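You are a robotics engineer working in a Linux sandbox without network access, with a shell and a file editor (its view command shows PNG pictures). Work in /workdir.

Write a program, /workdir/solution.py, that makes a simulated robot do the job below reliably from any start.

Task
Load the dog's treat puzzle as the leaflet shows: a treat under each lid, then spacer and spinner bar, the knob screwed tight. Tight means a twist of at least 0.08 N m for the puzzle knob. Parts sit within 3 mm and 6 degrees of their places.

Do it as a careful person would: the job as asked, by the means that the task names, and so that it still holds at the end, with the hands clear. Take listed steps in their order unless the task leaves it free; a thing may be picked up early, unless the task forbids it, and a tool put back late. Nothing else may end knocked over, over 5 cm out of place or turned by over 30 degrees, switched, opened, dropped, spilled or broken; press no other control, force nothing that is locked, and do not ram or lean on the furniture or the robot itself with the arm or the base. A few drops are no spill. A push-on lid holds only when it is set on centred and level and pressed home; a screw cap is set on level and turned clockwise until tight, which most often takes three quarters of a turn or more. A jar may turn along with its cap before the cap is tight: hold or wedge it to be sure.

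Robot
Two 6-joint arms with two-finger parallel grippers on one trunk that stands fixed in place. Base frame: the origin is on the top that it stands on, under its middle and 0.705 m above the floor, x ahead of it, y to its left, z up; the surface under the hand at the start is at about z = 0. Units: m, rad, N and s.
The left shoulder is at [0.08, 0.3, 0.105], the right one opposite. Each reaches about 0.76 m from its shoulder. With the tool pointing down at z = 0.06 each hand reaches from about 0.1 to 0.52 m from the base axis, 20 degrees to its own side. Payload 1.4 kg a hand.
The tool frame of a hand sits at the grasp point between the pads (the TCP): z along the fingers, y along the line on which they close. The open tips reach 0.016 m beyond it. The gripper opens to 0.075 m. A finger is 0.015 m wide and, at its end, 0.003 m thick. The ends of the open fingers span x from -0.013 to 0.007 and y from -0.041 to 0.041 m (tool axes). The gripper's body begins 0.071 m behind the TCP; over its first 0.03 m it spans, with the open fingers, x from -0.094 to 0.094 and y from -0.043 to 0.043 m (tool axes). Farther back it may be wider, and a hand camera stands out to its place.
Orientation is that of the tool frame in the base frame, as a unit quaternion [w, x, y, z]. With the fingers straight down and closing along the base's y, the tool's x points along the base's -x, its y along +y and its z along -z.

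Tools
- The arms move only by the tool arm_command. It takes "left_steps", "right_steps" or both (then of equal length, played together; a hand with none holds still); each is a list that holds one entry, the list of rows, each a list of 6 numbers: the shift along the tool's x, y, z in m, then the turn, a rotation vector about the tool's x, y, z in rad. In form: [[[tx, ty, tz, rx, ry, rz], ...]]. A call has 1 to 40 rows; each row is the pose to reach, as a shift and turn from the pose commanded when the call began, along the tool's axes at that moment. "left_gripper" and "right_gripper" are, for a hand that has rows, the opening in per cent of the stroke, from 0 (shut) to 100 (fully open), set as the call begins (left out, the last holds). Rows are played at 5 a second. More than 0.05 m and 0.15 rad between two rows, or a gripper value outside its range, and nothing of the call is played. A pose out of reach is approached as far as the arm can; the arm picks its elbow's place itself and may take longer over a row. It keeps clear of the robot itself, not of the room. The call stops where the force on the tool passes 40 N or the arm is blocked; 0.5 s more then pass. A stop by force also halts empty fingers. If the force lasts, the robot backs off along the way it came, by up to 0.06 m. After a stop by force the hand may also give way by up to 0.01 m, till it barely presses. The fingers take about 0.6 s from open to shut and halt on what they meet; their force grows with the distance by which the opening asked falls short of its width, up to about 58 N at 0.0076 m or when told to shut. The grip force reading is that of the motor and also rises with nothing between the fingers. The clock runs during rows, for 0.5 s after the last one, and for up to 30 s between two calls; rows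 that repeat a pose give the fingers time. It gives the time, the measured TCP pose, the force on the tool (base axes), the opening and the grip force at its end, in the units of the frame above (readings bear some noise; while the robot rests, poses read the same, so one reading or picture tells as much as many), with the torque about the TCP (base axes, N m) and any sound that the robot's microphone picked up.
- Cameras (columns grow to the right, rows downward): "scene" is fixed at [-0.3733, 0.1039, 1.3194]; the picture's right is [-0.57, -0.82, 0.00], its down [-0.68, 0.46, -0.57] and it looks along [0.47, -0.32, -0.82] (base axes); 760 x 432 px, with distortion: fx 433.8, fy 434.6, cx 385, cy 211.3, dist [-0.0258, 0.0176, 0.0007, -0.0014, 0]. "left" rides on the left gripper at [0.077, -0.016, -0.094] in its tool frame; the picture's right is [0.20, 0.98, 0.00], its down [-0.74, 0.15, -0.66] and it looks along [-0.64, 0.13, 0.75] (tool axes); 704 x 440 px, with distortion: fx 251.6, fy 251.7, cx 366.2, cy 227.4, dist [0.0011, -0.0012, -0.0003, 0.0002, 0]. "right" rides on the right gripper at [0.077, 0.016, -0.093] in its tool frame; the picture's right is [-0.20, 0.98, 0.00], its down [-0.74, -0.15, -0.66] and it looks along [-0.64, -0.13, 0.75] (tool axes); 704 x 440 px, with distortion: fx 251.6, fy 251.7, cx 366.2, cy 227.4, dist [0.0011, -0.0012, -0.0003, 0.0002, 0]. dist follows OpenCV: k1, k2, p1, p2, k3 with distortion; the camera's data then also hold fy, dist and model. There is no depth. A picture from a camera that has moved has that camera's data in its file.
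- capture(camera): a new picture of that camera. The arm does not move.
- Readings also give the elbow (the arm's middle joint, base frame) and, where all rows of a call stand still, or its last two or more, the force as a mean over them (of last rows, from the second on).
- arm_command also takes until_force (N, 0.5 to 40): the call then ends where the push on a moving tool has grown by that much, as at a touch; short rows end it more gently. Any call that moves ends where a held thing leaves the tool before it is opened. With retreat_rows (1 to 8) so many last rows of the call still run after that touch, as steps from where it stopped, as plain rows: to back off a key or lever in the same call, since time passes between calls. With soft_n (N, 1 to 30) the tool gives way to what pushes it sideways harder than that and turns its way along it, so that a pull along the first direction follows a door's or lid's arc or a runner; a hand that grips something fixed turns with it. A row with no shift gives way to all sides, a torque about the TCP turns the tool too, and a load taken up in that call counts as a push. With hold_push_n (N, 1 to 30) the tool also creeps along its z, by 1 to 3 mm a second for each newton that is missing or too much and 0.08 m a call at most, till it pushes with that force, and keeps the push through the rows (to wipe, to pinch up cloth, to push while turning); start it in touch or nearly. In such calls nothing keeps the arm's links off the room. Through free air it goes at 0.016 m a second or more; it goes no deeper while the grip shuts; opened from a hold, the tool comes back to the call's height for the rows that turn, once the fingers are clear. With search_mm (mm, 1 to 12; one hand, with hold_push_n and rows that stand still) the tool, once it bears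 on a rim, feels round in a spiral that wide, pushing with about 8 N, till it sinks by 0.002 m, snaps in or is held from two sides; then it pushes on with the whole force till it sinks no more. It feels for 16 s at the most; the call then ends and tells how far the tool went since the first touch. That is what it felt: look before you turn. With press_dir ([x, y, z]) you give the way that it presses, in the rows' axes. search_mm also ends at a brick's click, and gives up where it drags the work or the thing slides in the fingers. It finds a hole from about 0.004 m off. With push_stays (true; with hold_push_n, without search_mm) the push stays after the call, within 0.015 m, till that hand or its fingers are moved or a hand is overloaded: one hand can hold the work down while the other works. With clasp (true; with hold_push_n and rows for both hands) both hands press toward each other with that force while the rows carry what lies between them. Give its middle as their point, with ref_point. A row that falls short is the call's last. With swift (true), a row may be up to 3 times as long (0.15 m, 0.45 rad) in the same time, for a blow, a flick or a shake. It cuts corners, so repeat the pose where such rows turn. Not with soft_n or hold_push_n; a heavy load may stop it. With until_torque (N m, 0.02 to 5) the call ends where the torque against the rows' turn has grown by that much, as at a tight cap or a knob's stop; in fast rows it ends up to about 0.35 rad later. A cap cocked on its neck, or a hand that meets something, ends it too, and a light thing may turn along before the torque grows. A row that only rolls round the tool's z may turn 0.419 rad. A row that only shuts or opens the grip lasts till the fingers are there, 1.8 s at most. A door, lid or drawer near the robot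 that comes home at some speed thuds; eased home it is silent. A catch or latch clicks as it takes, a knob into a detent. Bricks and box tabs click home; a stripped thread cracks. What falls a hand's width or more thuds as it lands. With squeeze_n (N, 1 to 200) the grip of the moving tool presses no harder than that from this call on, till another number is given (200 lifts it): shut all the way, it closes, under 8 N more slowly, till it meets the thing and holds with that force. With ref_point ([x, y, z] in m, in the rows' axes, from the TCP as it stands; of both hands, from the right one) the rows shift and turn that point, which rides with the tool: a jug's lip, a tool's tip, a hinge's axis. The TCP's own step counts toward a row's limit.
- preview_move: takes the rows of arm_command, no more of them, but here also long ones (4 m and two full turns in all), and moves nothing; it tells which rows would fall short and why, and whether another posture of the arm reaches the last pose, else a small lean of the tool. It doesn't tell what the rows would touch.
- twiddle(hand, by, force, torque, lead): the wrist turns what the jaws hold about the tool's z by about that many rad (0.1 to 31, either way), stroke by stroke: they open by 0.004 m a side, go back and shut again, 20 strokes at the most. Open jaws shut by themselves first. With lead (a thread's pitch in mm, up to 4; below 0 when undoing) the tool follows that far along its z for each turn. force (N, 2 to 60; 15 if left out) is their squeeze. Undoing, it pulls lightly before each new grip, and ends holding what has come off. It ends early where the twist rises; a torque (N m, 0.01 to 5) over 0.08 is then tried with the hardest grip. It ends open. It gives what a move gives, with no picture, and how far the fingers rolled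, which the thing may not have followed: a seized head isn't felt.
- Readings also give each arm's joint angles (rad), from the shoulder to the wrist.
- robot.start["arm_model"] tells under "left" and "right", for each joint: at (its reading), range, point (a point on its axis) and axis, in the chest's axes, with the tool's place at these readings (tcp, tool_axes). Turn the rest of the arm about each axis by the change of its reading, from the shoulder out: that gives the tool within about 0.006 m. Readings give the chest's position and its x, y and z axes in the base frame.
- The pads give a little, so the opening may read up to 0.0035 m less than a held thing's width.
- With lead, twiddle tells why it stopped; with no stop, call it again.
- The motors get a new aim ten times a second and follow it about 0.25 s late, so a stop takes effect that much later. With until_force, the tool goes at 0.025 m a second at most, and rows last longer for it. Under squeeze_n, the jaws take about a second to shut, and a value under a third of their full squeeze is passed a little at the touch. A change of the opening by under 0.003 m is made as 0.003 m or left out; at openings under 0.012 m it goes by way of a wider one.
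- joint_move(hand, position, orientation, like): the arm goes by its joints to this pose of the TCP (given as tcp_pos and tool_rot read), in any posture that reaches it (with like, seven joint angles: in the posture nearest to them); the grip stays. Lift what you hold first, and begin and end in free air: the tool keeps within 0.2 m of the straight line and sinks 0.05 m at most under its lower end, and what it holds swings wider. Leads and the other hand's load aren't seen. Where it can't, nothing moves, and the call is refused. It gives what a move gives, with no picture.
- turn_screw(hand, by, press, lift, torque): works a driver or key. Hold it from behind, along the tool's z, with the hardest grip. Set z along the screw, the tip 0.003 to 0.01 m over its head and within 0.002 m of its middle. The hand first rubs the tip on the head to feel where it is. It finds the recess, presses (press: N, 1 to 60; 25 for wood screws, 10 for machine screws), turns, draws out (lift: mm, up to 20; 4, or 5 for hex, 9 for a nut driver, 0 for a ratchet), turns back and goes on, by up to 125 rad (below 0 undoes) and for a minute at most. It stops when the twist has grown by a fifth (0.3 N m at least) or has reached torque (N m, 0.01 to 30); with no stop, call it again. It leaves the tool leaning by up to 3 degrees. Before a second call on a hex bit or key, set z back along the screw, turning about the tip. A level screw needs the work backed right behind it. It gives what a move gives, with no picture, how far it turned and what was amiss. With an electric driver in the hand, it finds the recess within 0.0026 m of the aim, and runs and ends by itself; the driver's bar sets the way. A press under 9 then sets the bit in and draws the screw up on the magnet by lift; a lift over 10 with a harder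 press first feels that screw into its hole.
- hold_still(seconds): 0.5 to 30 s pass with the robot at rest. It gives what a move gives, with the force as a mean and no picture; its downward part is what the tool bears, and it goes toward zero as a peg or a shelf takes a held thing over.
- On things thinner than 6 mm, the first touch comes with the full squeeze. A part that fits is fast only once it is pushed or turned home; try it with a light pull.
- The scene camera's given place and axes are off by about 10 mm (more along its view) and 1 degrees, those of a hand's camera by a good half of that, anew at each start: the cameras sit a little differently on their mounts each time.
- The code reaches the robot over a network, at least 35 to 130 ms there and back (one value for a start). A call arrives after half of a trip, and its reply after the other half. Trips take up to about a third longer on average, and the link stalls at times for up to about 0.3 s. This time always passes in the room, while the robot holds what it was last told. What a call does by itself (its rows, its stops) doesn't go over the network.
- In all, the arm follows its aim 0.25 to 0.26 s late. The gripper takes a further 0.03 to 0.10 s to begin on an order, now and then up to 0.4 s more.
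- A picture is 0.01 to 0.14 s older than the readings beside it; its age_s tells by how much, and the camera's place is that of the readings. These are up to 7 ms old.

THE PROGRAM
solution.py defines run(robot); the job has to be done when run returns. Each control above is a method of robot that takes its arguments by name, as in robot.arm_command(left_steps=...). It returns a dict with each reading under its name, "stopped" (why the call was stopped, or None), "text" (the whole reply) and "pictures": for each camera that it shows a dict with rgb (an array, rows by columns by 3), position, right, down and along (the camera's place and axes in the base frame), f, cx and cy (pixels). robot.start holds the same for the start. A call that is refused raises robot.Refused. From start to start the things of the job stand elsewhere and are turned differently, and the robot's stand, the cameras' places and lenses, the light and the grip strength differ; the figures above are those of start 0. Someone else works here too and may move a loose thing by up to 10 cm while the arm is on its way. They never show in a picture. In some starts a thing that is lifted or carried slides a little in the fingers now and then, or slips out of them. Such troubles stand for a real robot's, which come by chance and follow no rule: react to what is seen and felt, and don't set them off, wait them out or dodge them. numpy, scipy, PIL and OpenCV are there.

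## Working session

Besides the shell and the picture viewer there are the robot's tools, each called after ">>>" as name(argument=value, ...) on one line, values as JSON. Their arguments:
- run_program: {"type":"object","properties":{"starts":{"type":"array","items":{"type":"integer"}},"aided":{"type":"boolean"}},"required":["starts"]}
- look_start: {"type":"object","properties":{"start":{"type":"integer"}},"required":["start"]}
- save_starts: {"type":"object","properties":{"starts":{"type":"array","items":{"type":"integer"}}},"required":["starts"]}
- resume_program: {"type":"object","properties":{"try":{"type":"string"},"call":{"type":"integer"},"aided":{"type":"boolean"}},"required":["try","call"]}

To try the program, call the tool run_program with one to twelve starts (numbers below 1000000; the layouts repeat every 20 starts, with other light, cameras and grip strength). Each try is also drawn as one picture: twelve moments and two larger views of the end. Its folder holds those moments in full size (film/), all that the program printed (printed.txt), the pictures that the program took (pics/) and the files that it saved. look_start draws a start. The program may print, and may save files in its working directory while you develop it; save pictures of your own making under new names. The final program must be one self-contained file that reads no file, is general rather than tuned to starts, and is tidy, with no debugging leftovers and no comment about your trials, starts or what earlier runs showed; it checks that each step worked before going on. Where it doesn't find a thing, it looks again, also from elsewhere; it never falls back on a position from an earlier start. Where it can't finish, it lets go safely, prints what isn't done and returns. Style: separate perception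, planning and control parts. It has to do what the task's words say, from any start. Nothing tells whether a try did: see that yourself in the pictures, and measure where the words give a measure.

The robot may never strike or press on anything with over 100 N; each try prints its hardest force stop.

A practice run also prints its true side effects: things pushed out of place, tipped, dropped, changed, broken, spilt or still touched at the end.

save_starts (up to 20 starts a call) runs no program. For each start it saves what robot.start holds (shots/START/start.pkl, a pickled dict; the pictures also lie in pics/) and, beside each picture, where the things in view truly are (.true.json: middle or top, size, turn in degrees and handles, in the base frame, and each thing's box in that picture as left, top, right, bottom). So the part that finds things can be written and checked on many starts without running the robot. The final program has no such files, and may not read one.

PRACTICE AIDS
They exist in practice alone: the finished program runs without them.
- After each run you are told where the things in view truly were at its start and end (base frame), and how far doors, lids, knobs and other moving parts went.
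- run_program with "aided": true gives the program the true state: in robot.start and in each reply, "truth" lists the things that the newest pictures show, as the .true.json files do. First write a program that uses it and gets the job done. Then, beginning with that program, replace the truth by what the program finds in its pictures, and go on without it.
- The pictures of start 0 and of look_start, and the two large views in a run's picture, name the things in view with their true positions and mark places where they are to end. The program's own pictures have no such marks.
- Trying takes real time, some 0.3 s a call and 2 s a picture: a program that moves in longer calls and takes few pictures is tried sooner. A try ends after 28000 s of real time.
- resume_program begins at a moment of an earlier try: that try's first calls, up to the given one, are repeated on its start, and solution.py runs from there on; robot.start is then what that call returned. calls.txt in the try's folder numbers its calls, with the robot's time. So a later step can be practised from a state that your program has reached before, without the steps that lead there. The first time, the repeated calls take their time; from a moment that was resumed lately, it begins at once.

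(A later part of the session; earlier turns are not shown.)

```bash
cd /workdir && cat src/37_search.py src/40_scene.py
```

```text
# ----------------------------------------------------------------------------
# Perception: searching a picture for a thing
# ----------------------------------------------------------------------------

class Plan:
    """A picture laid out on a level plane, as if seen from above."""

    def __init__(self, view, height, cell, reach=0.45, allowed=None, own=None):
        ticks = np.arange(-reach, reach, cell)
        points = np.stack(np.meshgrid(view.eye[0] + ticks, view.eye[1] + ticks, [height]), axis=-1)[:, :, 0]
        pixels = view.project(points)
        seen = view.frames(pixels) & (gap_xy(points, view.eye) < min(reach, 2.6 * (view.eye[2] - height)))
        column, row = np.where(seen[..., None], pixels, 0).astype(int).transpose(2, 0, 1)
        seen &= view.open_pixels(own)[row, column]
        if allowed:
            seen[seen] = allowed(points[seen])
        left, top, width, depth = cv2.boundingRect(seen.astype(np.uint8))
        window = np.s_[max(top - 8, 0):top + depth + 8, max(left - 8, 0):left + width + 8]
        self.cell, self.points, self.seen = cell, points[window], seen[window]
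        self.tones = view.colours(pixels[window])

    def stamp(self, outlines, yaw, half):
        """A mask of the outlines (in metres) turned by yaw, on a square of cells round the origin."""
        mask = np.zeros((2 * half + 1, 2 * half + 1), np.uint8)
        for outline in outlines:
            corners = outline @ turn_z(yaw)[:2, :2].T / self.cell + half
            cv2.fillConvexPoly(mask, np.round(corners * 16).astype(np.int32), 1, shift=4)
        return mask.astype(np.float32)

    def peaks(self, scores, yaws, radius, count):
        """The best local maxima of a stack of score maps: (score, place, yaw)."""
        best = scores.max(axis=0)
        top = cv2.dilate(best, np.ones((2 * int(radius / self.cell) + 1,) * 2, np.uint8))
        rows, columns = np.nonzero((best >= top) & (best > 0))
        order = np.argsort(-best[rows, columns])[:count]
        return [(best[r, c], self.points[r, c], yaws[scores[:, r, c].argmax()])
                for r, c in zip(rows[order], columns[order])]


def guess_puzzle(view):
    """Poses at which the puzzle's top would cover its colour in the picture, the likeliest first."""
    plan = Plan(view, PUZZLE_HEIGHT, 6 * MM, reach=0.55)
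    beech = ((BEECH.likeness(plan.tones) - 0.5) * plan.seen).astype(np.float32)
    holes = [(middle + ring(*outline)) * MM for middle, *outline in WELLS.values()]
    yaws, scores = np.radians(np.arange(-90, 90, 6)), []
    for yaw in yaws:
        stamp = (2 * plan.stamp([oblong(0.1, 0.12)], yaw, 36) - plan.stamp([oblong(0.135, 0.155)], yaw, 36)
                 - 2 * plan.stamp(holes, yaw, 36))
        scores.append(cv2.filter2D(beech, -1, stamp, borderType=cv2.BORDER_CONSTANT))
    return [pose(turn_z(yaw + flip), place) for _, place, yaw in plan.peaks(np.array(scores), yaws, 0.03, 3)
            for flip in (0.0, np.pi)]


def guess_parts(plan, kind, count):
    """Patches of the kind's size and colour that stand out from what is round them: (place, yaw)."""
    colour, (saturation, hue) = kind.shape.solids[0].colour, kind.paint
    shade = plan.tones[..., 0] - np.clip(plan.tones[..., 0], *colour.lightness)
    tint = plan.tones[..., 1:] @ turn_z(np.radians(hue))[:2, :2] - [saturation, 0.0]
    near = plan.seen / (1.0 + (shade / 10.0) ** 2 + (tint[..., 0] / 18.0) ** 2 + (tint[..., 1] / 10.0) ** 2)
    near, like = near.astype(np.float32), (plan.seen * colour.likeness(plan.tones)).astype(np.float32)
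    radii = np.linalg.norm(kind.patch, axis=1)
    yaws = [0.0] if len(kind.patch) > 4 else np.arange(0.0, np.pi - 0.01, min(0.4, 0.012 / radii[0]))
    half, scores = int((radii[0] + 0.016) / plan.cell), []
    for yaw in yaws:
        inner = plan.stamp([kind.patch], yaw, half)
        outer = cv2.dilate(inner, cv2.getStructuringElement(cv2.MORPH_ELLIPSE, (9, 9)))
        inner, outer = inner / inner.sum(), outer / outer.sum()
        mean, square, rise, fill = (cv2.filter2D(image, -1, stamp) for image, stamp in
                                    [(near, outer), (near ** 2, outer), (near, inner - outer), (like, inner)])
        usual = np.sqrt((np.maximum(square - mean ** 2, 0.0) + 0.002) * (inner.max() / outer.max() - 1.0))
        scores.append((rise / usual - 0.3) * (fill > 0.3))
    return [(place, yaw) for _, place, yaw in plan.peaks(np.array(scores), yaws, 0.014, count)]


def postures(kind, yaw):
    """Ways in which a part may lie whose patch points along yaw, each with the doubt in its angles."""
    if kind is BAR:
        return [(turn_z(yaw), [5.0, 5.0, 5.0])]
    if kind is SPACER:
        return [(np.eye(3), [3.0, 3.0, 1.0]), (turn_z(yaw) @ turn([0.0, np.pi / 2, 0.0]), [10.0, 10.0, 20.0])]
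    if kind is KNOB:
        tipped = [turn_z(k * np.pi / 2) @ turn([0.0, 0.75, 0.0]) for k in range(4)]
        return [(rot, [15.0, 15.0, 25.0]) for rot in [np.eye(3)] + tipped]
    yaws = np.arange(0.0, 360.0 / kind.turns, 30.0) if kind.turns else [0.0]
    return [(turn_z(np.radians(angle)), [13.0, 13.0, 12.0]) for angle in yaws]


def fit_part(view, kind, place, doubt, ways):
    """The best match of a part near this place, whose covariance is doubt, over the given postures."""
    matches = []
    for rot, angles in ways:
        spread = spread_of(0.0, angles)
        spread[:3, :3] = doubt
        matches.append(fit(view, kind.shape, pose(rot, place), spread))
    return max(matches, key=lambda match: match.support)


# ----------------------------------------------------------------------------
# Perception: what stands where
# ----------------------------------------------------------------------------

SEARCH_AREA = np.array([0.32, 0.6])     # half sizes of the area round the puzzle in which parts are sought
CLOSE = 0.23                            # a look from nearer than this is a close one
SURE = 0.4                              # the support with which a match is believed


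@dataclass(eq=False)
class Thing:
    """A part that lies about."""

    kind: Kind
    pose: np.ndarray
    spread: np.ndarray
    sighting: np.ndarray = None     # the pose before it is taken to rest on something
    evidence: float = 0.0
    seen_in: View = None            # the latest close look that showed it well
    looks: int = 0                  # how often a hand has gone to look at it in vain

    @property
    def place(self):
        return self.pose[:3, 3]


class Load:
    """A held part. A Kalman filter tracks its pose in the tool's frame, and how far pictures misjudge that."""

    CREEP = spread_of(0.1 * MM, 0.15)
    SLIDE = spread_of([2 * MM, 0.3 * MM, 3 * MM], [1.0, 8.0, 2.0])
    SEEN = np.c_[np.eye(6), np.eye(6)]

    def __init__(self, kind, held, tilt, eye):
        sight, (depth, skew) = unit(held[:3, 3] - eye), kind.misjudged
        bias = turned_spread(held[:3, :3], spread_of(0.15 * MM, [skew, skew, 0.5]))
        bias[:3, :3] += depth ** 2 * np.outer(sight, sight)
        grasped = turned_spread(held[:3, :3], spread_of(0.0, [tilt, tilt, 10.0])) + spread_of([MM, 0.4 * MM, MM], 0.0)
        self.kind, self.pose, self.bias = kind, held, np.zeros(6)
        self.spread, self.noise = block_diag(grasped, bias), bias / 4 + spread_of(0.1 * MM, 0.3)

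    @property
    def apparent(self):
        """The pose that a picture should show, and its covariance."""
        return nudged(self.pose, self.bias), self.SEEN @ self.spread @ self.SEEN.T + self.noise

    def weight(self, slope, information):
        return np.linalg.solve(np.eye(len(slope)) + information @ slope @ self.spread @ slope.T, information)

    def update(self, slope, information, step):
        gain = self.spread @ slope.T @ self.weight(slope, information)
        change, self.spread = gain @ step, self.spread - gain @ slope @ self.spread
        self.pose, self.bias = nudged(self.pose, change[:6]), self.bias + change[6:]

    def seen(self, frame, information):
        """Take in a picture's match; one that surprises means that the part has slid."""
        step = step_between(self.apparent[0], frame)
        information = np.linalg.solve(np.eye(6) + information @ self.noise, information)
        self.spread[:6, :6] += self.CREEP
        if step @ self.weight(self.SEEN, information) @ step > 16.0:
            self.spread[:6, :6] += self.SLIDE
        self.update(self.SEEN, information, step)

    def felt(self, up, rise):
        """Take in a touch which shows the part to be this much higher; up is in the tool's axes."""
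        self.update(np.r_[up, np.zeros(9)][None], np.array([[(0.7 * MM) ** -2]]), np.array([rise]))


class Snapshot(View):
    """A hand camera's picture, with the state of that hand."""

    def __init__(self, picture, cast, side, joints, opening, load):
        super().__init__(picture, None, cast)
        self.side, self.joints, self.load = side, joints, load
        self.opening = FULL_OPENING if opening > FULL_OPENING - 1 * MM else round(opening, 3)
        self.tool, self.located = None, False


class Floor:
    """A map of where the pictures have shown the bare table, and where a white board."""

    CELL = 5 * MM
    CORNER = np.array([-0.1, -0.95])

    def __init__(self):
        cells = np.moveaxis(np.mgrid[:160, :380], 0, -1) * self.CELL + self.CORNER
        self.points = np.dstack([cells, np.full(cells.shape[:2], BOARD_HEIGHT / 2)])
        self.votes = np.zeros(cells.shape[:2] + (3,))

    def add(self, view):
        pixels = view.project(self.points)
        seen = view.frames(pixels) & (gap_xy(self.points, view.eye) < 2.2 * view.eye[2])
        column, row = np.moveaxis(np.where(seen[..., None], pixels, 0).astype(int), -1, 0)
        seen &= view.open_pixels()[row, column]
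        weight = seen * np.minimum(0.015 / np.sum((self.points - view.eye) ** 2, axis=-1), 0.4)
        tones = view.colours(pixels)
        votes = np.dstack([np.ones(seen.shape), TABLE.likeness(tones), WHITE.likeness(tones)])
        self.votes += weight[..., None] * (votes - self.votes)

    def shares(self, points):
        """How much each point has looked like the table, and how much like a board."""
        cells = np.round((points[..., :2] - self.CORNER) / self.CELL).astype(int)
        votes = self.votes[tuple(np.moveaxis(np.clip(cells, 0, np.array(self.votes.shape[:2]) - 1), -1, 0))]
        return votes[..., 1] / (votes[..., 0] + 0.005), votes[..., 2] / (votes[..., 0] + 0.005)

    def height(self, points):
        table, board = self.shares(points)
        return BOARD_HEIGHT * (board > 0.7 * table + 0.05)


class Scene:
    """All that is known about the things, kept up to date from the hand cameras' pictures."""

    def __init__(self, start):
        self.calibration, self.floor = Calibration(start), Floor()
        self.stage = None       # where the puzzle first stood; the leaflet and the boards stand round that
        self.missing = {kind: 4 if kind is TREAT else 1 for kind in KINDS}
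        self.candidates = []    # what looks like the parts that still lie about
        self.fitted = {}        # by kind, the poses in the puzzle's frame of the parts on top of it
        self.filled = []        # the places in that frame of the treats in the wells
        self.mirages = []       # (kind, place) where the fingers found nothing

    @property
    def puzzle(self):
        return self.calibration.puzzle

    def ranked(self, kind):
        return sorted((thing for thing in self.candidates if thing.kind is kind), key=lambda thing: -thing.evidence)

    def loose(self):
        return [thing for kind, count in self.missing.items() for thing in self.ranked(kind)[:count]]

    def over_puzzle(self, points, margin=0.0):
        return np.all(np.abs(apply(inverse(self.puzzle), points)[..., :2]) < BLOCK.corners[:, :2].max(0) + margin, -1)

    def aim(self, view, camera=None):
        """Give a picture its camera's pose, and the things that may hide others in it."""
        view.camera = self.calibration.camera(view.side, view.joints) if camera is None else camera
        view.tool = view.camera @ inverse(self.calibration.seat(view.side))
        view.screens = [(gripper(view.opening), view.tool)]
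        if view.load:
            view.screens.append((view.load.kind.shape, view.tool @ view.load.pose))
        if self.stage is not None:
            view.screens += [(PUZZLE, self.puzzle), (LEAFLET, self.stage)]
            view.screens += [(kind.shape, self.puzzle @ place) for kind, place in self.fitted.items()]

    def learn_seat(self, view):
        """Refine how the camera sits on the hand, from the fingers in its picture."""
        def measure(tool, spread):
            match = fit(view, gripper(view.opening), tool, spread)
            return match if match.support > SURE else None

        self.aim(view)
        self.calibration.learn_seat(view.side, view.joints, measure)

    def find_puzzle(self, view):
        """Search a whole picture for the puzzle, and go by what it shows if it is there."""
        self.aim(view)
        view.screens = [screen for screen in view.screens if screen[0] is not PUZZLE][:2 if view.load else 1]
        search = spread_of([12 * MM, 12 * MM, 2 * MM], [0.5, 0.5, 5.0])
        matches = [fit(view, PUZZLE, guess, search + self.calibration.doubt(view.side, view.joints, guess))
                   for guess in guess_puzzle(view)]
        best = max(matches, key=lambda match: match.support * match.count, default=None)
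        if best is None or best.support < 0.65 or best.count < 80 or best.share < 0.4:
            return False
        self.calibration.place_puzzle(best.pose)
        self.calibration.learn_arm(view.side, view.joints, lambda *_: best)
        if self.stage is None:
            self.stage = self.puzzle
        return True

    def locate(self, view):
        """Refine the calibration and this picture's camera pose on the puzzle; tell whether that showed."""
        def measure(puzzle, spread):
            match = fit(view, PUZZLE, puzzle, 2 * spread)
            if match.support < 0.7:
                wider = fit(view, PUZZLE, puzzle, 2 * spread + spread_of(3 * MM, 0.7))
                match = wider if wider.support > match.support + 0.05 else match
            return match if match.support > 0.55 and match.count > 50 else None

        self.aim(view)
        camera = self.calibration.learn_arm(view.side, view.joints, measure)
        self.aim(view, camera)
        return camera is not None

    def searchable(self, points):
        inside = np.all(np.abs(apply(inverse(self.stage), points)[:, :2]) < SEARCH_AREA, axis=1)
        for arm in self.calibration.arms.values():
            inside &= np.any(np.abs(points - arm.base)[:, :2] > [0.045, 0.11], axis=1)
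        return inside & (gap_xy(points, np.zeros(2)) > 0.06)

    def bare_top(self, points):
        inside = self.over_puzzle(points)
        for place in self.filled:
            inside &= gap_xy(points, (self.puzzle @ place)[:3, 3]) > 35 * MM
        return inside

    def scan(self, view, kinds=KINDS, on_puzzle=False):
        """Take in the loose parts that a picture shows round the puzzle or on it; doubt those that it should show."""
        self.floor.add(view)
        level, allowed, own = ((PUZZLE_HEIGHT, self.bare_top, PUZZLE) if on_puzzle
                               else (BOARD_HEIGHT / 2, self.searchable, None))
        plan = Plan(view, level + 13.5 * MM, 3 * MM, allowed=allowed, own=own)
        for kind in [kind for kind in kinds if self.missing[kind]]:
            known = [thing for thing in self.ranked(kind) if view.shows(thing.place[None])[0]]
            matches = [self.follow(view, thing) for thing in known]
            matches += [self.examine(view, kind, place, yaw, level)
                        for place, yaw in guess_parts(plan, kind, self.missing[kind] + 2)]
            apart, shown = max(0.8 * kind.width, 0.7 * np.abs(kind.patch).max()), []
            taken = [spot for other, spot in self.mirages if other is kind]
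            for match in sorted(matches, key=lambda match: -match.support * np.sqrt(match.share)):
                if all(gap_xy(match.pose[:3, 3], spot) > apart for spot in taken):
                    taken.append(match.pose[:3, 3])
                    shown.append(self.record(view, kind, match, apart))
            for thing in known:
                thing.evidence *= 1.0 if thing in shown else 0.6
        self.candidates = [thing for thing in self.candidates if thing.evidence > 0.15]

    def follow(self, view, thing):
        return fit(view, thing.kind.shape, thing.pose, spread_of(4 * MM, 6.0))

    def examine(self, view, kind, place, yaw, level):
        """The best match of a part that a patch at this place may belong to."""
        ray = (place - view.eye) / (place[2] - view.eye[2])
        place = view.eye + ray * (kind.foot + level - view.eye[2])
        height = (5 * MM) ** 2 + self.calibration.doubt(view.side, view.joints, pose(pos=place))[2, 2]
        doubt = np.outer(ray, ray) * height + np.diag([5 * MM, 5 * MM, 2 * MM]) ** 2
        match = fit_part(view, kind, place, doubt, postures(kind, yaw))
        if kind in LIDS.values():
            match.support = max(match.support, 0.35)    # nothing else on the table has a lid's colour
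        return match

    def record(self, view, kind, match, apart):
        """Add a match to what is known of the part at that place, and return that part."""
        distance = np.linalg.norm(match.pose[:3, 3] - view.eye)
        weight = np.clip((0.16 / distance) ** 2, 0.25, 0.8) * match.share
        thing = next((thing for thing in self.ranked(kind) if gap_xy(thing.place, match.pose[:3, 3]) < apart), None)
        start, spread = match.pose, spread_of(8 * MM, 15.0)
        if thing is None:
            thing = Thing(kind, start, spread, start, 0.8 * match.support * np.sqrt(match.share))
            self.candidates.append(thing)
        else:
            thing.evidence += weight * (match.support - thing.evidence)
            if match.support < SURE or match.share < 0.5 or (thing.seen_in and distance > CLOSE):
                return thing
            earlier, doubt = pose(start[:3, :3], thing.sighting[:3, 3]), spread.copy()
            doubt[:3, :3] = thing.spread[:3, :3]
            if blend(earlier, doubt, match)[2] < 16.0:
                start, spread = earlier, doubt
        thing.sighting, thing.spread, _ = blend(start, spread, match)
        thing.spread = thing.spread + spread_of(1.0 * MM + distance / 300, 1.5 + 5 * distance)
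        thing.pose = self.rested(thing)
        if match.support >= SURE and match.share >= 0.5 and distance < CLOSE:
            thing.seen_in = view
        return thing

    def rested(self, thing):
        """The likeliest pose of a sighted part, given that it rests on the table, a board or the puzzle."""
        frame, kind = thing.sighting, thing.kind
        if self.over_puzzle(frame[None, :3, 3])[0]:
            levels = [(PUZZLE_HEIGHT, 1.0)]
        else:
            around = frame[:2, 3] + ring(kind.width + 8 * MM, 16)
            table, board = (share.mean() + 0.02 for share in self.floor.shares(around))
            levels = [(0.0, table / (table + board)), (BOARD_HEIGHT, board / (table + board))]
        options = [(30.0, frame)]
        for level, chance in levels:
            upright = pose(turn_z(yaw_of(frame)), np.r_[frame[:2, 3], level + kind.foot])
            leaning = shifted(frame, (level - apply(frame, kind.shape.corners)[:, 2].min()) * UP)
            for rest, doubt, rarity in [(upright, spread_of([9, 9, 0.7 * MM], [0.3, 0.3, 999]), 0.0),
                                        (leaning, spread_of([9, 9, 2.0 * MM], 999), 9.0)]:
                found, _, surprise = blend(frame, thing.spread, Match(rest, np.linalg.inv(doubt)))
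                options.append((surprise + rarity - 2 * np.log(chance), found))
        return min(options, key=lambda option: option[0])[1]

    def track_load(self, view):
        """Refine the pose of the held part from a picture; tell whether it showed."""
        load, rot = view.load, view.tool[:3, :3]
        start, spread = load.apparent
        start, shape = view.tool @ start, load.kind.shape
        match = fit(view, shape, start, turned_spread(rot, spread + Load.SLIDE / 2))
        if match.support < 0.55:
            wider = fit(view, shape, start, turned_spread(rot, spread + 5 * Load.SLIDE))
            match = wider if wider.support > match.support + 0.08 else match
        if match.support < SURE:
            return False
        load.seen(inverse(view.tool) @ match.pose, turned_spread(rot.T, match.information))
        self.aim(view, view.camera)
        return True

    def measure(self, view, kind, place, spin=4.0):
        """Match a part that should lie at this place in the puzzle's frame; the match's pose is in that frame."""
        match = fit(view, kind.shape, self.puzzle @ place, spread_of([2 * MM, 2 * MM, 3 * MM], [4.0, 4.0, spin]))
        match.pose = inverse(self.puzzle) @ match.pose
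        return match

    def shows_treat(self, view, task):
        """Whether a treat is to be seen through the mouth of the task's well."""
        points = task.place[:3, 3] + at_height(np.mgrid[-30:30, -30:30].reshape(2, -1).T * MM, TREAT.foot)
        eye = apply(inverse(self.puzzle), [view.eye])[0]
        mouth = points + (eye - points) * points[:, 2:] / (points[:, 2:] - eye[2])
        inside = np.maximum(task.cavity.distance(points), task.cavity.distance(mouth)) < -1 * MM
        points = apply(self.puzzle, points)
        treat = BROWN.likeness(view.colours(view.project(points))) > 0.7
        return np.sum(treat & inside & view.shows(points, PUZZLE)) > 100

    def shows_in_place(self, view, task):
        """Whether a picture shows the task's treat or lid in its place."""
        if task.kind is TREAT:
            return self.shows_treat(view, task)
        match = self.measure(view, task.kind, task.place)
        shift, spin = step_between(task.place, match.pose).reshape(2, 3)
        return (match.support > 0.5 and match.share > 0.3 and np.hypot(*shift[:2]) < 2.5 * MM and shift[2] < 3 * MM
                and np.linalg.norm(spin[:3 if task.kind.turns else 2]) < np.radians(5.0))

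    def bar_yaw(self, view, task):
        """By how much the bar on the post is turned out of its place; None if the picture does not tell."""
        best = self.measure(view, BAR, self.fitted[BAR])
        if best.support < 0.55:
            matches = [self.measure(view, BAR, pose(turn_z(yaw)) @ task.place, 8.0) for yaw in YAWS[:len(YAWS) // 2]]
            best = max([best] + matches, key=lambda match: match.support)
        if best.support < SURE or best.share < 0.3:
            return None
        yaw = wrap(yaw_of(best.pose) - yaw_of(task.place), np.pi)
        self.fitted[BAR] = pose(turn_z(yaw)) @ task.place
        return yaw

    def knob_height(self, view, task):
        """How far the knob on the post stands above its seat; None if the picture does not tell."""
        match = max((self.measure(view, KNOB, pose(turn_z(yaw)) @ self.fitted[KNOB], 8.0) for yaw in YAWS[:2]),
                    key=lambda match: match.support)
        if match.support < SURE or match.share < 0.3:
            return None
        middle = match.pose[:3, 3]
        sight = middle - apply(inverse(self.puzzle), [view.eye])[0]
        height = middle[2] - sight[2] * (middle[:2] @ sight[:2]) / (sight[:2] @ sight[:2]) - task.place[2, 3]
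        self.fitted[KNOB] = shifted(task.place, np.clip(height, 0.0, task.entry) * UP)
        return height
```

```bash
cd /workdir && cat src/50_planning.py
```

```text
# ----------------------------------------------------------------------------
# Planning
# ----------------------------------------------------------------------------

LEANS = np.radians(np.arange(-78, 79, 6))
APPROACH = 50 * MM          # from how far back along its fingers the hand comes to a grasp
GRIP_ROOM = 18 * MM         # how much wider than a part the fingers are on the way to it
WORK_WIDTH = 0.55           # beyond this distance to either side of the puzzle other things may stand
CLUTTER_HEIGHT = 0.22       # how tall those may be
COMFORT = np.array([3, 10, 8, 10, 15]) * MM     # wanted clearance from floor, furniture, stand, small things, clutter


def leaning(yaw, lean):
    """Tool axes with the fingers down, leaning by this angle toward the direction of the yaw."""
    return turn_z(yaw) @ turn(np.multiply.outer(lean, [0.0, -1.0, 0.0])) @ DOWN


def grasps(kind):
    """Tool poses in a part's frame, by yaw and lean."""
    rot = leaning(YAWS[:, None], LEANS)
    return pose(rot, kind.hold * UP - kind.depth * rot[..., 2])


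def backed(tools, distance):
    return shifted(tools, -distance * tools[..., :3, 2])


def lowered(kind, frame, level):
    """The part's pose moved up or down until it touches this level."""
    return shifted(frame, (level - apply(frame, kind.shape.corners)[:, 2].min()) * UP)


def symmetries(kind):
    """Turns about a part's axis that leave it the same."""
    return pose(turn_z(YAWS[::len(YAWS) // kind.turns if kind.turns else 1]))


@lru_cache(maxsize=None)
def hand(side, opening):
    return Shape(gripper(opening).solids[:4] + [BODY, CAMERAS[side], WRIST])


@lru_cache(maxsize=None)
def blades(opening):
    return Shape(gripper(opening).solids[:2])


class Surroundings:
    """What one hand has to keep clear of at the moment."""

    def __init__(self, scene, side, other_tool, apart_from=None):
        self.side, self.scene, self.arm = side, scene, scene.calibration.arms[side]
        other_hand = apply(other_tool, np.r_[PALM.corners, CAMERAS[side].corners, [[0, 0, 0.02]]])
        self.furniture = [(Solid(np.r_[other_hand, other_hand + 0.2 * UP] / MM), np.eye(4))]
        self.points = np.zeros((0, 3))
        if scene.stage is not None:
            self.furniture += [(BLOCK, scene.puzzle), (LEAFLET.solids[0], scene.stage)]
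            small = [(kind.shape, scene.puzzle @ at) for kind, at in scene.fitted.items()]
            small += [(Shape([POST]), scene.puzzle)]
            small += [(thing.kind.shape, thing.pose) for thing in scene.loose() if thing is not apart_from]
            self.points = np.concatenate([apply(frame, shape.skin) for shape, frame in small])

    def clearances(self, joints, opening, load=None):
        """Distances (n, 5) of the hand and its load from the floor, furniture, stand, small things and clutter."""
        tools, shape = self.scene.calibration.tool(self.side, joints), hand(self.side, round(opening, 3))
        bodies = [(solid, np.eye(4)) for solid in shape.solids]
        skin = np.r_[shape.skin[shape.skin[:, 2] > -15 * MM], shape.skin[::3], shape.corners]
        if load:
            bodies += [(solid, load.pose) for solid in load.kind.shape.solids]
            skin = np.r_[skin, apply(load.pose, load.kind.shape.skin[::2])]
        margin = np.clip(-skin[:, 2] / 10, 0.0, 6 * MM)
        true, read = apply(tools, skin), apply(self.arm.forward(joints), skin)
        floor = true[..., 2] - self.scene.floor.height(true)
        furniture = np.min([solid.distance(apply(inverse(frame), true)) for solid, frame in self.furniture], axis=0)
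        stand = np.full(floor.shape, 1.0)
        for solid in STAND:
            near = solid.distance(tools[:, :3, 3]) < 0.16
            stand[near] = np.minimum(stand[near], np.minimum(solid.distance(true[near]), solid.distance(read[near])))
        points = self.points[np.any(gap_xy(self.points[:, None], tools[::8, :3, 3]) < 0.17, axis=1)]
        small = np.min([solid.distance(apply(inverse(tools @ frame), points)).min(axis=1, initial=1.0)
                        - 5 * MM * (solid in shape.solids[4:]) for solid, frame in bodies], axis=0)
        aside = 0.0 if self.scene.stage is None else np.abs(apply(inverse(self.scene.stage), true)[..., 1])
        clutter = np.maximum(WORK_WIDTH - aside, true[..., 2] - CLUTTER_HEIGHT).min(axis=1)
        return np.c_[np.min(np.array([floor, furniture, stand]) - margin, axis=2).T, small, clutter]

    def strain(self, joints):
        """How awkward postures are for the arm; infinite out of its reach."""
        low, high = self.arm.limits.T + np.array([[0, 0, 0.5, 0, 0, 0], [0] * 6])
        room = np.minimum(joints - low, high - joints)
        cost = np.sum(np.clip(1.0 - room / [0.3, 0.3, 0.4, 0.15, 0.3, 0.3], 0.0, None) ** 2, axis=-1)
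        cost += 0.1 * joints[..., 5] ** 2 + 0.5 * (joints[..., 4] - np.pi / 2) ** 2
        return np.where(np.all(room > 0.03, axis=-1), cost, np.inf)

    def cost(self, tools, opening, hovers=None):
        """The cost of having the hand at these poses, after coming by way of the hovers."""
        shape, tools = tools.shape[:-2], tools.reshape(-1, 4, 4)
        joints = self.scene.calibration.joints(self.side, tools)
        cost = self.strain(joints) + (np.arccos(np.clip(-tools[:, 2, 2], -1.0, 1.0)) / np.radians(35)) ** 2
        if hovers is not None:
            cost += 0.5 * self.strain(self.scene.calibration.joints(self.side, hovers.reshape(-1, 4, 4)))
        able = np.isfinite(cost)
        if able.any():
            room = self.clearances(joints[able], opening)
            cost[able] += np.where(room[:, :4].min(axis=1) > -2 * MM,
                                   2 * np.sum(np.clip(1.0 - room / COMFORT, 0.0, None) ** 2, axis=1), np.inf)
        return np.nan_to_num(cost, nan=np.inf, posinf=np.inf).reshape(shape)


@dataclass
class Transfer:
    """How a part is to be moved: to its place in the puzzle or, if level is given, to a stop on the way."""

    cost: float
    side: str
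    tool: np.ndarray            # the tool's pose at the grasp
    part: np.ndarray            # the part's pose that goes with that
    goal: np.ndarray = None
    level: float = None


class Planner:
    """Chooses the hand, the grasp, the places to look from and the way there."""

    RELAY_COST = 2.5

    def __init__(self, scene, tool_of):
        self.scene, self.tool_of = scene, tool_of
        self.barred = []        # (side, tool pose) where the arm did not get to
        self.lookouts = []      # tool poses from which a hand has looked for something

    def surroundings(self, side, apart_from=None):
        other = SIDES[1 - SIDES.index(side)]
        return Surroundings(self.scene, side, self.parked(other), apart_from)

    def station(self, side, azimuth, radius, height, lean):
        """A tool pose in cylinder coordinates round the arm's foot; the azimuth counts outward."""
        yaw = np.radians(azimuth if side == "left" else -azimuth)
        place = self.scene.calibration.arms[side].base + turn_z(yaw) @ [radius, 0.0, height]
        return pose(leaning(yaw, np.radians(lean)), place)

    def parked(self, side):
        return self.station(side, 25, 0.18, 0.17, 14)

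    def unbarred(self, side, tools):
        cost = np.zeros(tools.shape[:-2])
        for tool in [tool for arm, tool in self.barred if arm == side]:
            cost += 4.0 * (pose_gap(tools, tool) < 0.03)
        return cost

    def lookout(self, point, distance, sides=SIDES):
        """The best hand and tool pose for seeing this point from this far, in a new way: (side, pose), or None."""
        spot = np.array([77 * MM, 0.0, -94 * MM]) + distance * np.array([-0.4, 0.0, 0.92])
        rot = leaning(YAWS[:, None], np.radians(np.arange(0, 37, 6)))
        tools, options = pose(rot, point - rot @ spot), []
        for side in sides:
            cost = self.surroundings(side).cost(tools, FULL_OPENING, shifted(tools, 5 * MM * UP))
            cost += self.unbarred(side, tools) + 0.5 * pose_gap(tools, self.tool_of(side))
            cost += sum(2.0 * np.exp(-(pose_gap(tools, tool) / 0.08) ** 2) for tool in self.lookouts)
            options.append((cost.min(), side, tools.reshape(-1, 4, 4)[cost.argmin()]))
        cost, side, tool = min(options, key=lambda option: option[0])
        if not np.isfinite(cost):
            return None
        self.lookouts.append(tool)
        return side, tool

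    def pick_costs(self, around, kind, part):
        """Tool poses for gripping a part at this pose, raised as the floor demands, and their costs."""
        tools, opening = part @ grasps(kind), kind.width + GRIP_ROOM
        tips = apply(tools, blades(round(opening, 3)).corners)
        lack = np.clip(np.max(self.scene.floor.height(tips) + COMFORT[0] - tips[..., 2], axis=-1), 0.0, 5 * MM)
        tools = shifted(tools, lack[..., None] * UP)
        cost = around.cost(tools, opening, backed(tools, APPROACH)) + self.unbarred(around.side, tools)
        if kind.flats:
            askew = np.abs(wrap(YAWS, 2 * np.pi / kind.flats))[:, None]
            cost += np.where(askew < 0.01, 0.0, 1.5 + 3.0 * askew if kind is TREAT else np.inf)
        return tools, cost + (lack / (4 * MM)) ** 2 + 0.5 * LEANS ** 2

    def place_costs(self, around, task):
        """The cost of fitting the part in the puzzle, for each grasp."""
        kind, place = task.kind, self.scene.puzzle @ task.place
        tools = shifted(place, task.release * UP) @ grasps(kind)
        cost = around.cost(tools, kind.width + 10 * MM, shifted(tools, (task.entry - task.release + 0.015) * UP))
        cost += self.unbarred(around.side, tools) + (3.0 if task.entry > 0.012 and kind is not TREAT else 1.0) * LEANS ** 2
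        step = len(YAWS) // len(symmetries(kind))
        cost = np.tile(cost.reshape(-1, step, len(LEANS)).min(axis=0), (len(YAWS) // step, 1))
        if kind is KNOB:
            cost[:, np.abs(LEANS) > 0.01] = np.inf
        return cost

    def ways_to_take(self, thing):
        """Poses that a part may be treated as having, each with a cost for how far it is from the true one."""
        ways = [(thing.pose, 0.0)]
        if thing.kind is SPACER and tilt_of(thing.pose) > 1.0:
            ways.append((thing.pose @ pose(turn([np.pi, 0.0, 0.0])), 0.0))
        if thing.kind is BAR:
            ways += [(thing.pose @ pose(turn([roll, 0.0, 0.0])), 25 * abs(roll))
                     for roll in (-0.26, -0.13, 0.13, 0.26)]
        return ways

    def transfer(self, thing, task, inertia=0.4):
        """The best way to get a part to its place, or a step nearer to it; None if there is no way.

        The inertia makes grasps cheaper over which a hand already hovers."""
        kind = thing.kind
        around = {side: self.surroundings(side, thing) for side in SIDES}
        places = {side: self.place_costs(around[side], task) for side in SIDES}
        picks, options = [], []
        for side in SIDES:
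            for part, awry in self.ways_to_take(thing):
                tools, cost = self.pick_costs(around[side], kind, part)
                cost += awry + inertia * (np.minimum(pose_gap(backed(tools, APPROACH), self.tool_of(side)) / 0.08, 1.0) - 1.0)
                if np.isfinite(cost).any():
                    picks.append((side, part, tools, cost))
                    total = cost + places[side] + 2.0 * awry
                    options.append(Transfer(total.min(), side, tools.reshape(-1, 4, 4)[total.argmin()], part))
        if options and min(option.cost for option in options) > self.RELAY_COST + 1.0:
            options += self.relays(thing, around, picks, places)
        return min((option for option in options if np.isfinite(option.cost)), key=lambda o: o.cost, default=None)

    def relays(self, thing, around, picks, places):
        """Ways to set a part down on a flat spot from which one of the hands can take it on."""
        kind, count, options = thing.kind, len(YAWS), []
        turned = (np.arange(count)[:, None] + np.arange(count)) % count     # by the part's yaw and the grasp's
        tilt = np.abs(LEANS[:, None] - LEANS) / np.radians(kind.topple + 0.01)
        tilt = np.where(tilt <= 1.0, 5.0 * tilt ** 2, np.inf)
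        givers = {side for side, *_ in picks}
        takers = [side for side in SIDES if np.isfinite(places[side]).any()]
        for spot, level, flat in self.spots(thing, [(giver, taker) for giver in givers for taker in takers]):
            there = {side: self.pick_costs(around[side], kind, spot)[1][turned] for side in {*givers, *takers}}
            onward = np.min([(there[side] + places[side]).min(axis=(1, 2)) for side in takers], axis=0)
            onward = np.where(flat, np.minimum(onward, 30.0), np.inf)
            for side, part, tools, cost in picks:
                total = cost[:, :, None] + there[side][:, :, None] + tilt + onward[:, None, None, None]
                yaw, grasp, lean, end = np.unravel_index(total.argmin(), total.shape)
                goal = spot @ pose(turn_z(YAWS[yaw])) @ grasps(kind)[grasp, end] @ inverse(grasps(kind)[grasp, lean])
                way = gap_xy(spot[:3, 3], thing.place)
                options.append(Transfer(total.min() + self.RELAY_COST + way, side, tools[grasp, lean], part,
                                        lowered(kind, goal, level), level))
        return options

    def spots(self, thing, pairs):
        """Free spots that suit these pairs of hands: the part's pose there, their level, and its fitting yaws."""
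        scene, kind = self.scene, thing.kind
        grid = at_height(np.mgrid[0.12:0.48:0.02, -0.5:0.5:0.02].reshape(2, -1).T, 0.0)
        bottom = kind.shape.skin[kind.shape.skin[:, 2] < 1 * MM - kind.foot][::2, :2]
        footprint = apply(pose(turn_z(YAWS)), at_height(np.r_[bottom + 12 * MM * unit(bottom), ring(22 * MM, 12)], 0.0))
        points = grid[:, None, None] + footprint
        table, board = (share.min(axis=2) for share in scene.floor.shares(points))
        flat = (np.maximum(table, board) > 0.6) & ~scene.over_puzzle(points, 15 * MM).any(axis=2)
        for other in scene.loose():
            if other is not thing:
                flat &= gap_xy(points, other.place).min(axis=2) > np.abs(other.kind.patch).max() + 25 * MM
        chosen = []
        for pair in pairs:
            rank = sum((gap_xy(grid, scene.calibration.arms[side].base) - 0.3) ** 2 for side in pair)
            rank = rank + 0.02 * gap_xy(grid, thing.place) + np.where(flat.any(axis=1), 0.01 - 0.01 * flat.mean(1), np.inf)
            for _ in range(5):
                if np.isfinite(rank.min()):
                    chosen.append(rank.argmin())
                    rank[gap_xy(grid, grid[chosen[-1]]) < 0.05] = np.inf
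        for index in set(chosen):
            level = BOARD_HEIGHT * (board[index].max() > table[index].max())
            yield pose(pos=grid[index] + (level + kind.foot) * UP), level, flat[index]

    def best_goal(self, side, load, goals, lift):
        """Of these poses for a held part, the one that suits the hand best; None if none will do."""
        tools = goals @ inverse(load.pose)
        cost = self.surroundings(side).cost(tools, load.kind.width + 10 * MM, shifted(tools, lift * UP))
        cost += self.unbarred(side, tools)
        return goals[cost.argmin()] if np.isfinite(cost.min()) else None

    def put_aside(self, side, load, tool):
        """A pose in which to set a held part down, as upright as can be, and the level there."""
        kind, around, options = load.kind, self.surroundings(side), []
        leans = np.radians(np.arange(-36, 37, 6))
        tools = pose(leaning(YAWS[:, None], leans))
        parts = tools @ load.pose
        for spot, level, flat in self.spots(Thing(kind, tool @ load.pose, None), [(side, side)]):
            place = spot[:3, 3] - parts[..., :3, 3]
            place[..., 2] = level - apply(parts, kind.shape.corners)[..., 2].min(axis=-1)
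            yaws = np.round(np.arctan2(parts[..., 1, 0], parts[..., 0, 0]) / YAWS[1]).astype(int)
            cost = around.cost(shifted(tools, place + 2 * MM * UP), kind.width + GRIP_ROOM) + 10 * tilt_of(parts)
            cost = np.where(flat[yaws], cost, np.inf)
            options.append((cost.min(), shifted(parts, place).reshape(-1, 4, 4)[cost.argmin()], level))
        cost, part, level = min(options, key=lambda option: option[0], default=(np.inf, None, None))
        return (part, level) if np.isfinite(cost) else None

    def spin(self, bar, goal):
        """The hand, and its grasp in the bar's frame, for turning the bar on the post to this goal; or None."""
        grips = np.concatenate([shifted(grasps(BAR)[::len(YAWS) // 2], [x, 0.0, 0.0]) for x in (-0.042, 0.042)])
        options = []
        for side in SIDES:
            around = self.surroundings(side)
            cost = around.cost(bar @ grips, BAR.width + GRIP_ROOM, backed(bar @ grips, APPROACH))
            cost += around.strain(self.scene.calibration.joints(side, goal @ grips)) + self.unbarred(side, bar @ grips)
            options.append((cost.min(), side, grips.reshape(-1, 4, 4)[cost.argmin()]))
        cost, side, grip = min(options, key=lambda option: option[0])
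        return (side, grip) if np.isfinite(cost) else None

    def stroke(self, side, knob):
        """The tool poses of the longest clockwise stroke that this hand can make with the knob, and their cost."""
        tools = knob @ grasps(KNOB)[:, len(LEANS) // 2]
        cost = self.surroundings(side).cost(shifted(tools, 5 * MM * UP), KNOB.width + GRIP_ROOM)
        roll = self.scene.calibration.joints(side, tools)[:, 5]
        order = (np.argmin(np.nan_to_num(np.abs(roll), nan=9.0)) + np.arange(9, -10, -1)) % len(YAWS)
        able = np.isfinite(cost[order]) & (roll[order] > -1.9) & (roll[order] < 1.72)
        order = max(np.split(order, np.nonzero(np.diff(able))[0] + 1), key=lambda run: np.isin(run, order[able]).sum())
        return tools[order], cost[order].mean() + 50.0 / len(order)

    def route(self, side, start, goal, opening, load):
        """A short way in joint space that keeps well clear of everything; None if there is none."""
        around, calibration = self.surroundings(side), self.scene.calibration
        highs = calibration.joints(side, np.array([self.station(side, 0, 0.22, 0.2, 16),
                                                   self.station(side, 0, 0.4, 0.26, 36)]))

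        def exits(joints):
            return [joints] + [joints + share * np.r_[0.0, (high - joints)[1:5], 0.0]
                               for high in highs for share in (0.25, 0.55, 1.0)]

        def length(path):
            return np.linalg.norm(np.diff(path, axis=0) * [1, 1, 1, 0.6, 0.6, 0.3], axis=1).sum()

        best = (0.02, None)
        for path in sorted((np.array([start, a, b, goal]) for a in exits(start) for b in exits(goal)), key=length):
            joints = np.concatenate([np.linspace(a, b, 2 + int(np.abs(b - a).max() / 0.06))
                                     for a, b in zip(path, path[1:])])
            room = around.clearances(joints, opening, load) - [0.03, 0.0, -0.012, 0.0, 0.0]
            places = calibration.tool(side, joints)[:, :3, 3]
            wanted = np.minimum(room[0] + 0.35 * np.linalg.norm(places - places[0], axis=1)[:, None],
                                room[-1] + 0.35 * np.linalg.norm(places - places[-1], axis=1)[:, None])
            lack = np.max(np.minimum(wanted - 3 * MM, 0.025) - room)
            if lack <= 0.0:
                return path[1:]
            if lack < best[0]:
                best = (lack, path[1:])
        return best[1]

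    def sink(self, task, tool, opening):
        """How much lower than at this pose the fingers can reach into the task's well."""
        edges = [np.linspace(*edge, 60) for solid in blades(round(opening, 3)).solids for edge in solid.edges]
        points = apply(inverse(self.scene.puzzle) @ tool, np.concatenate(edges))
        return points[task.cavity.distance(points) > -1.5 * MM, 2].min() - 1.5 * MM
```

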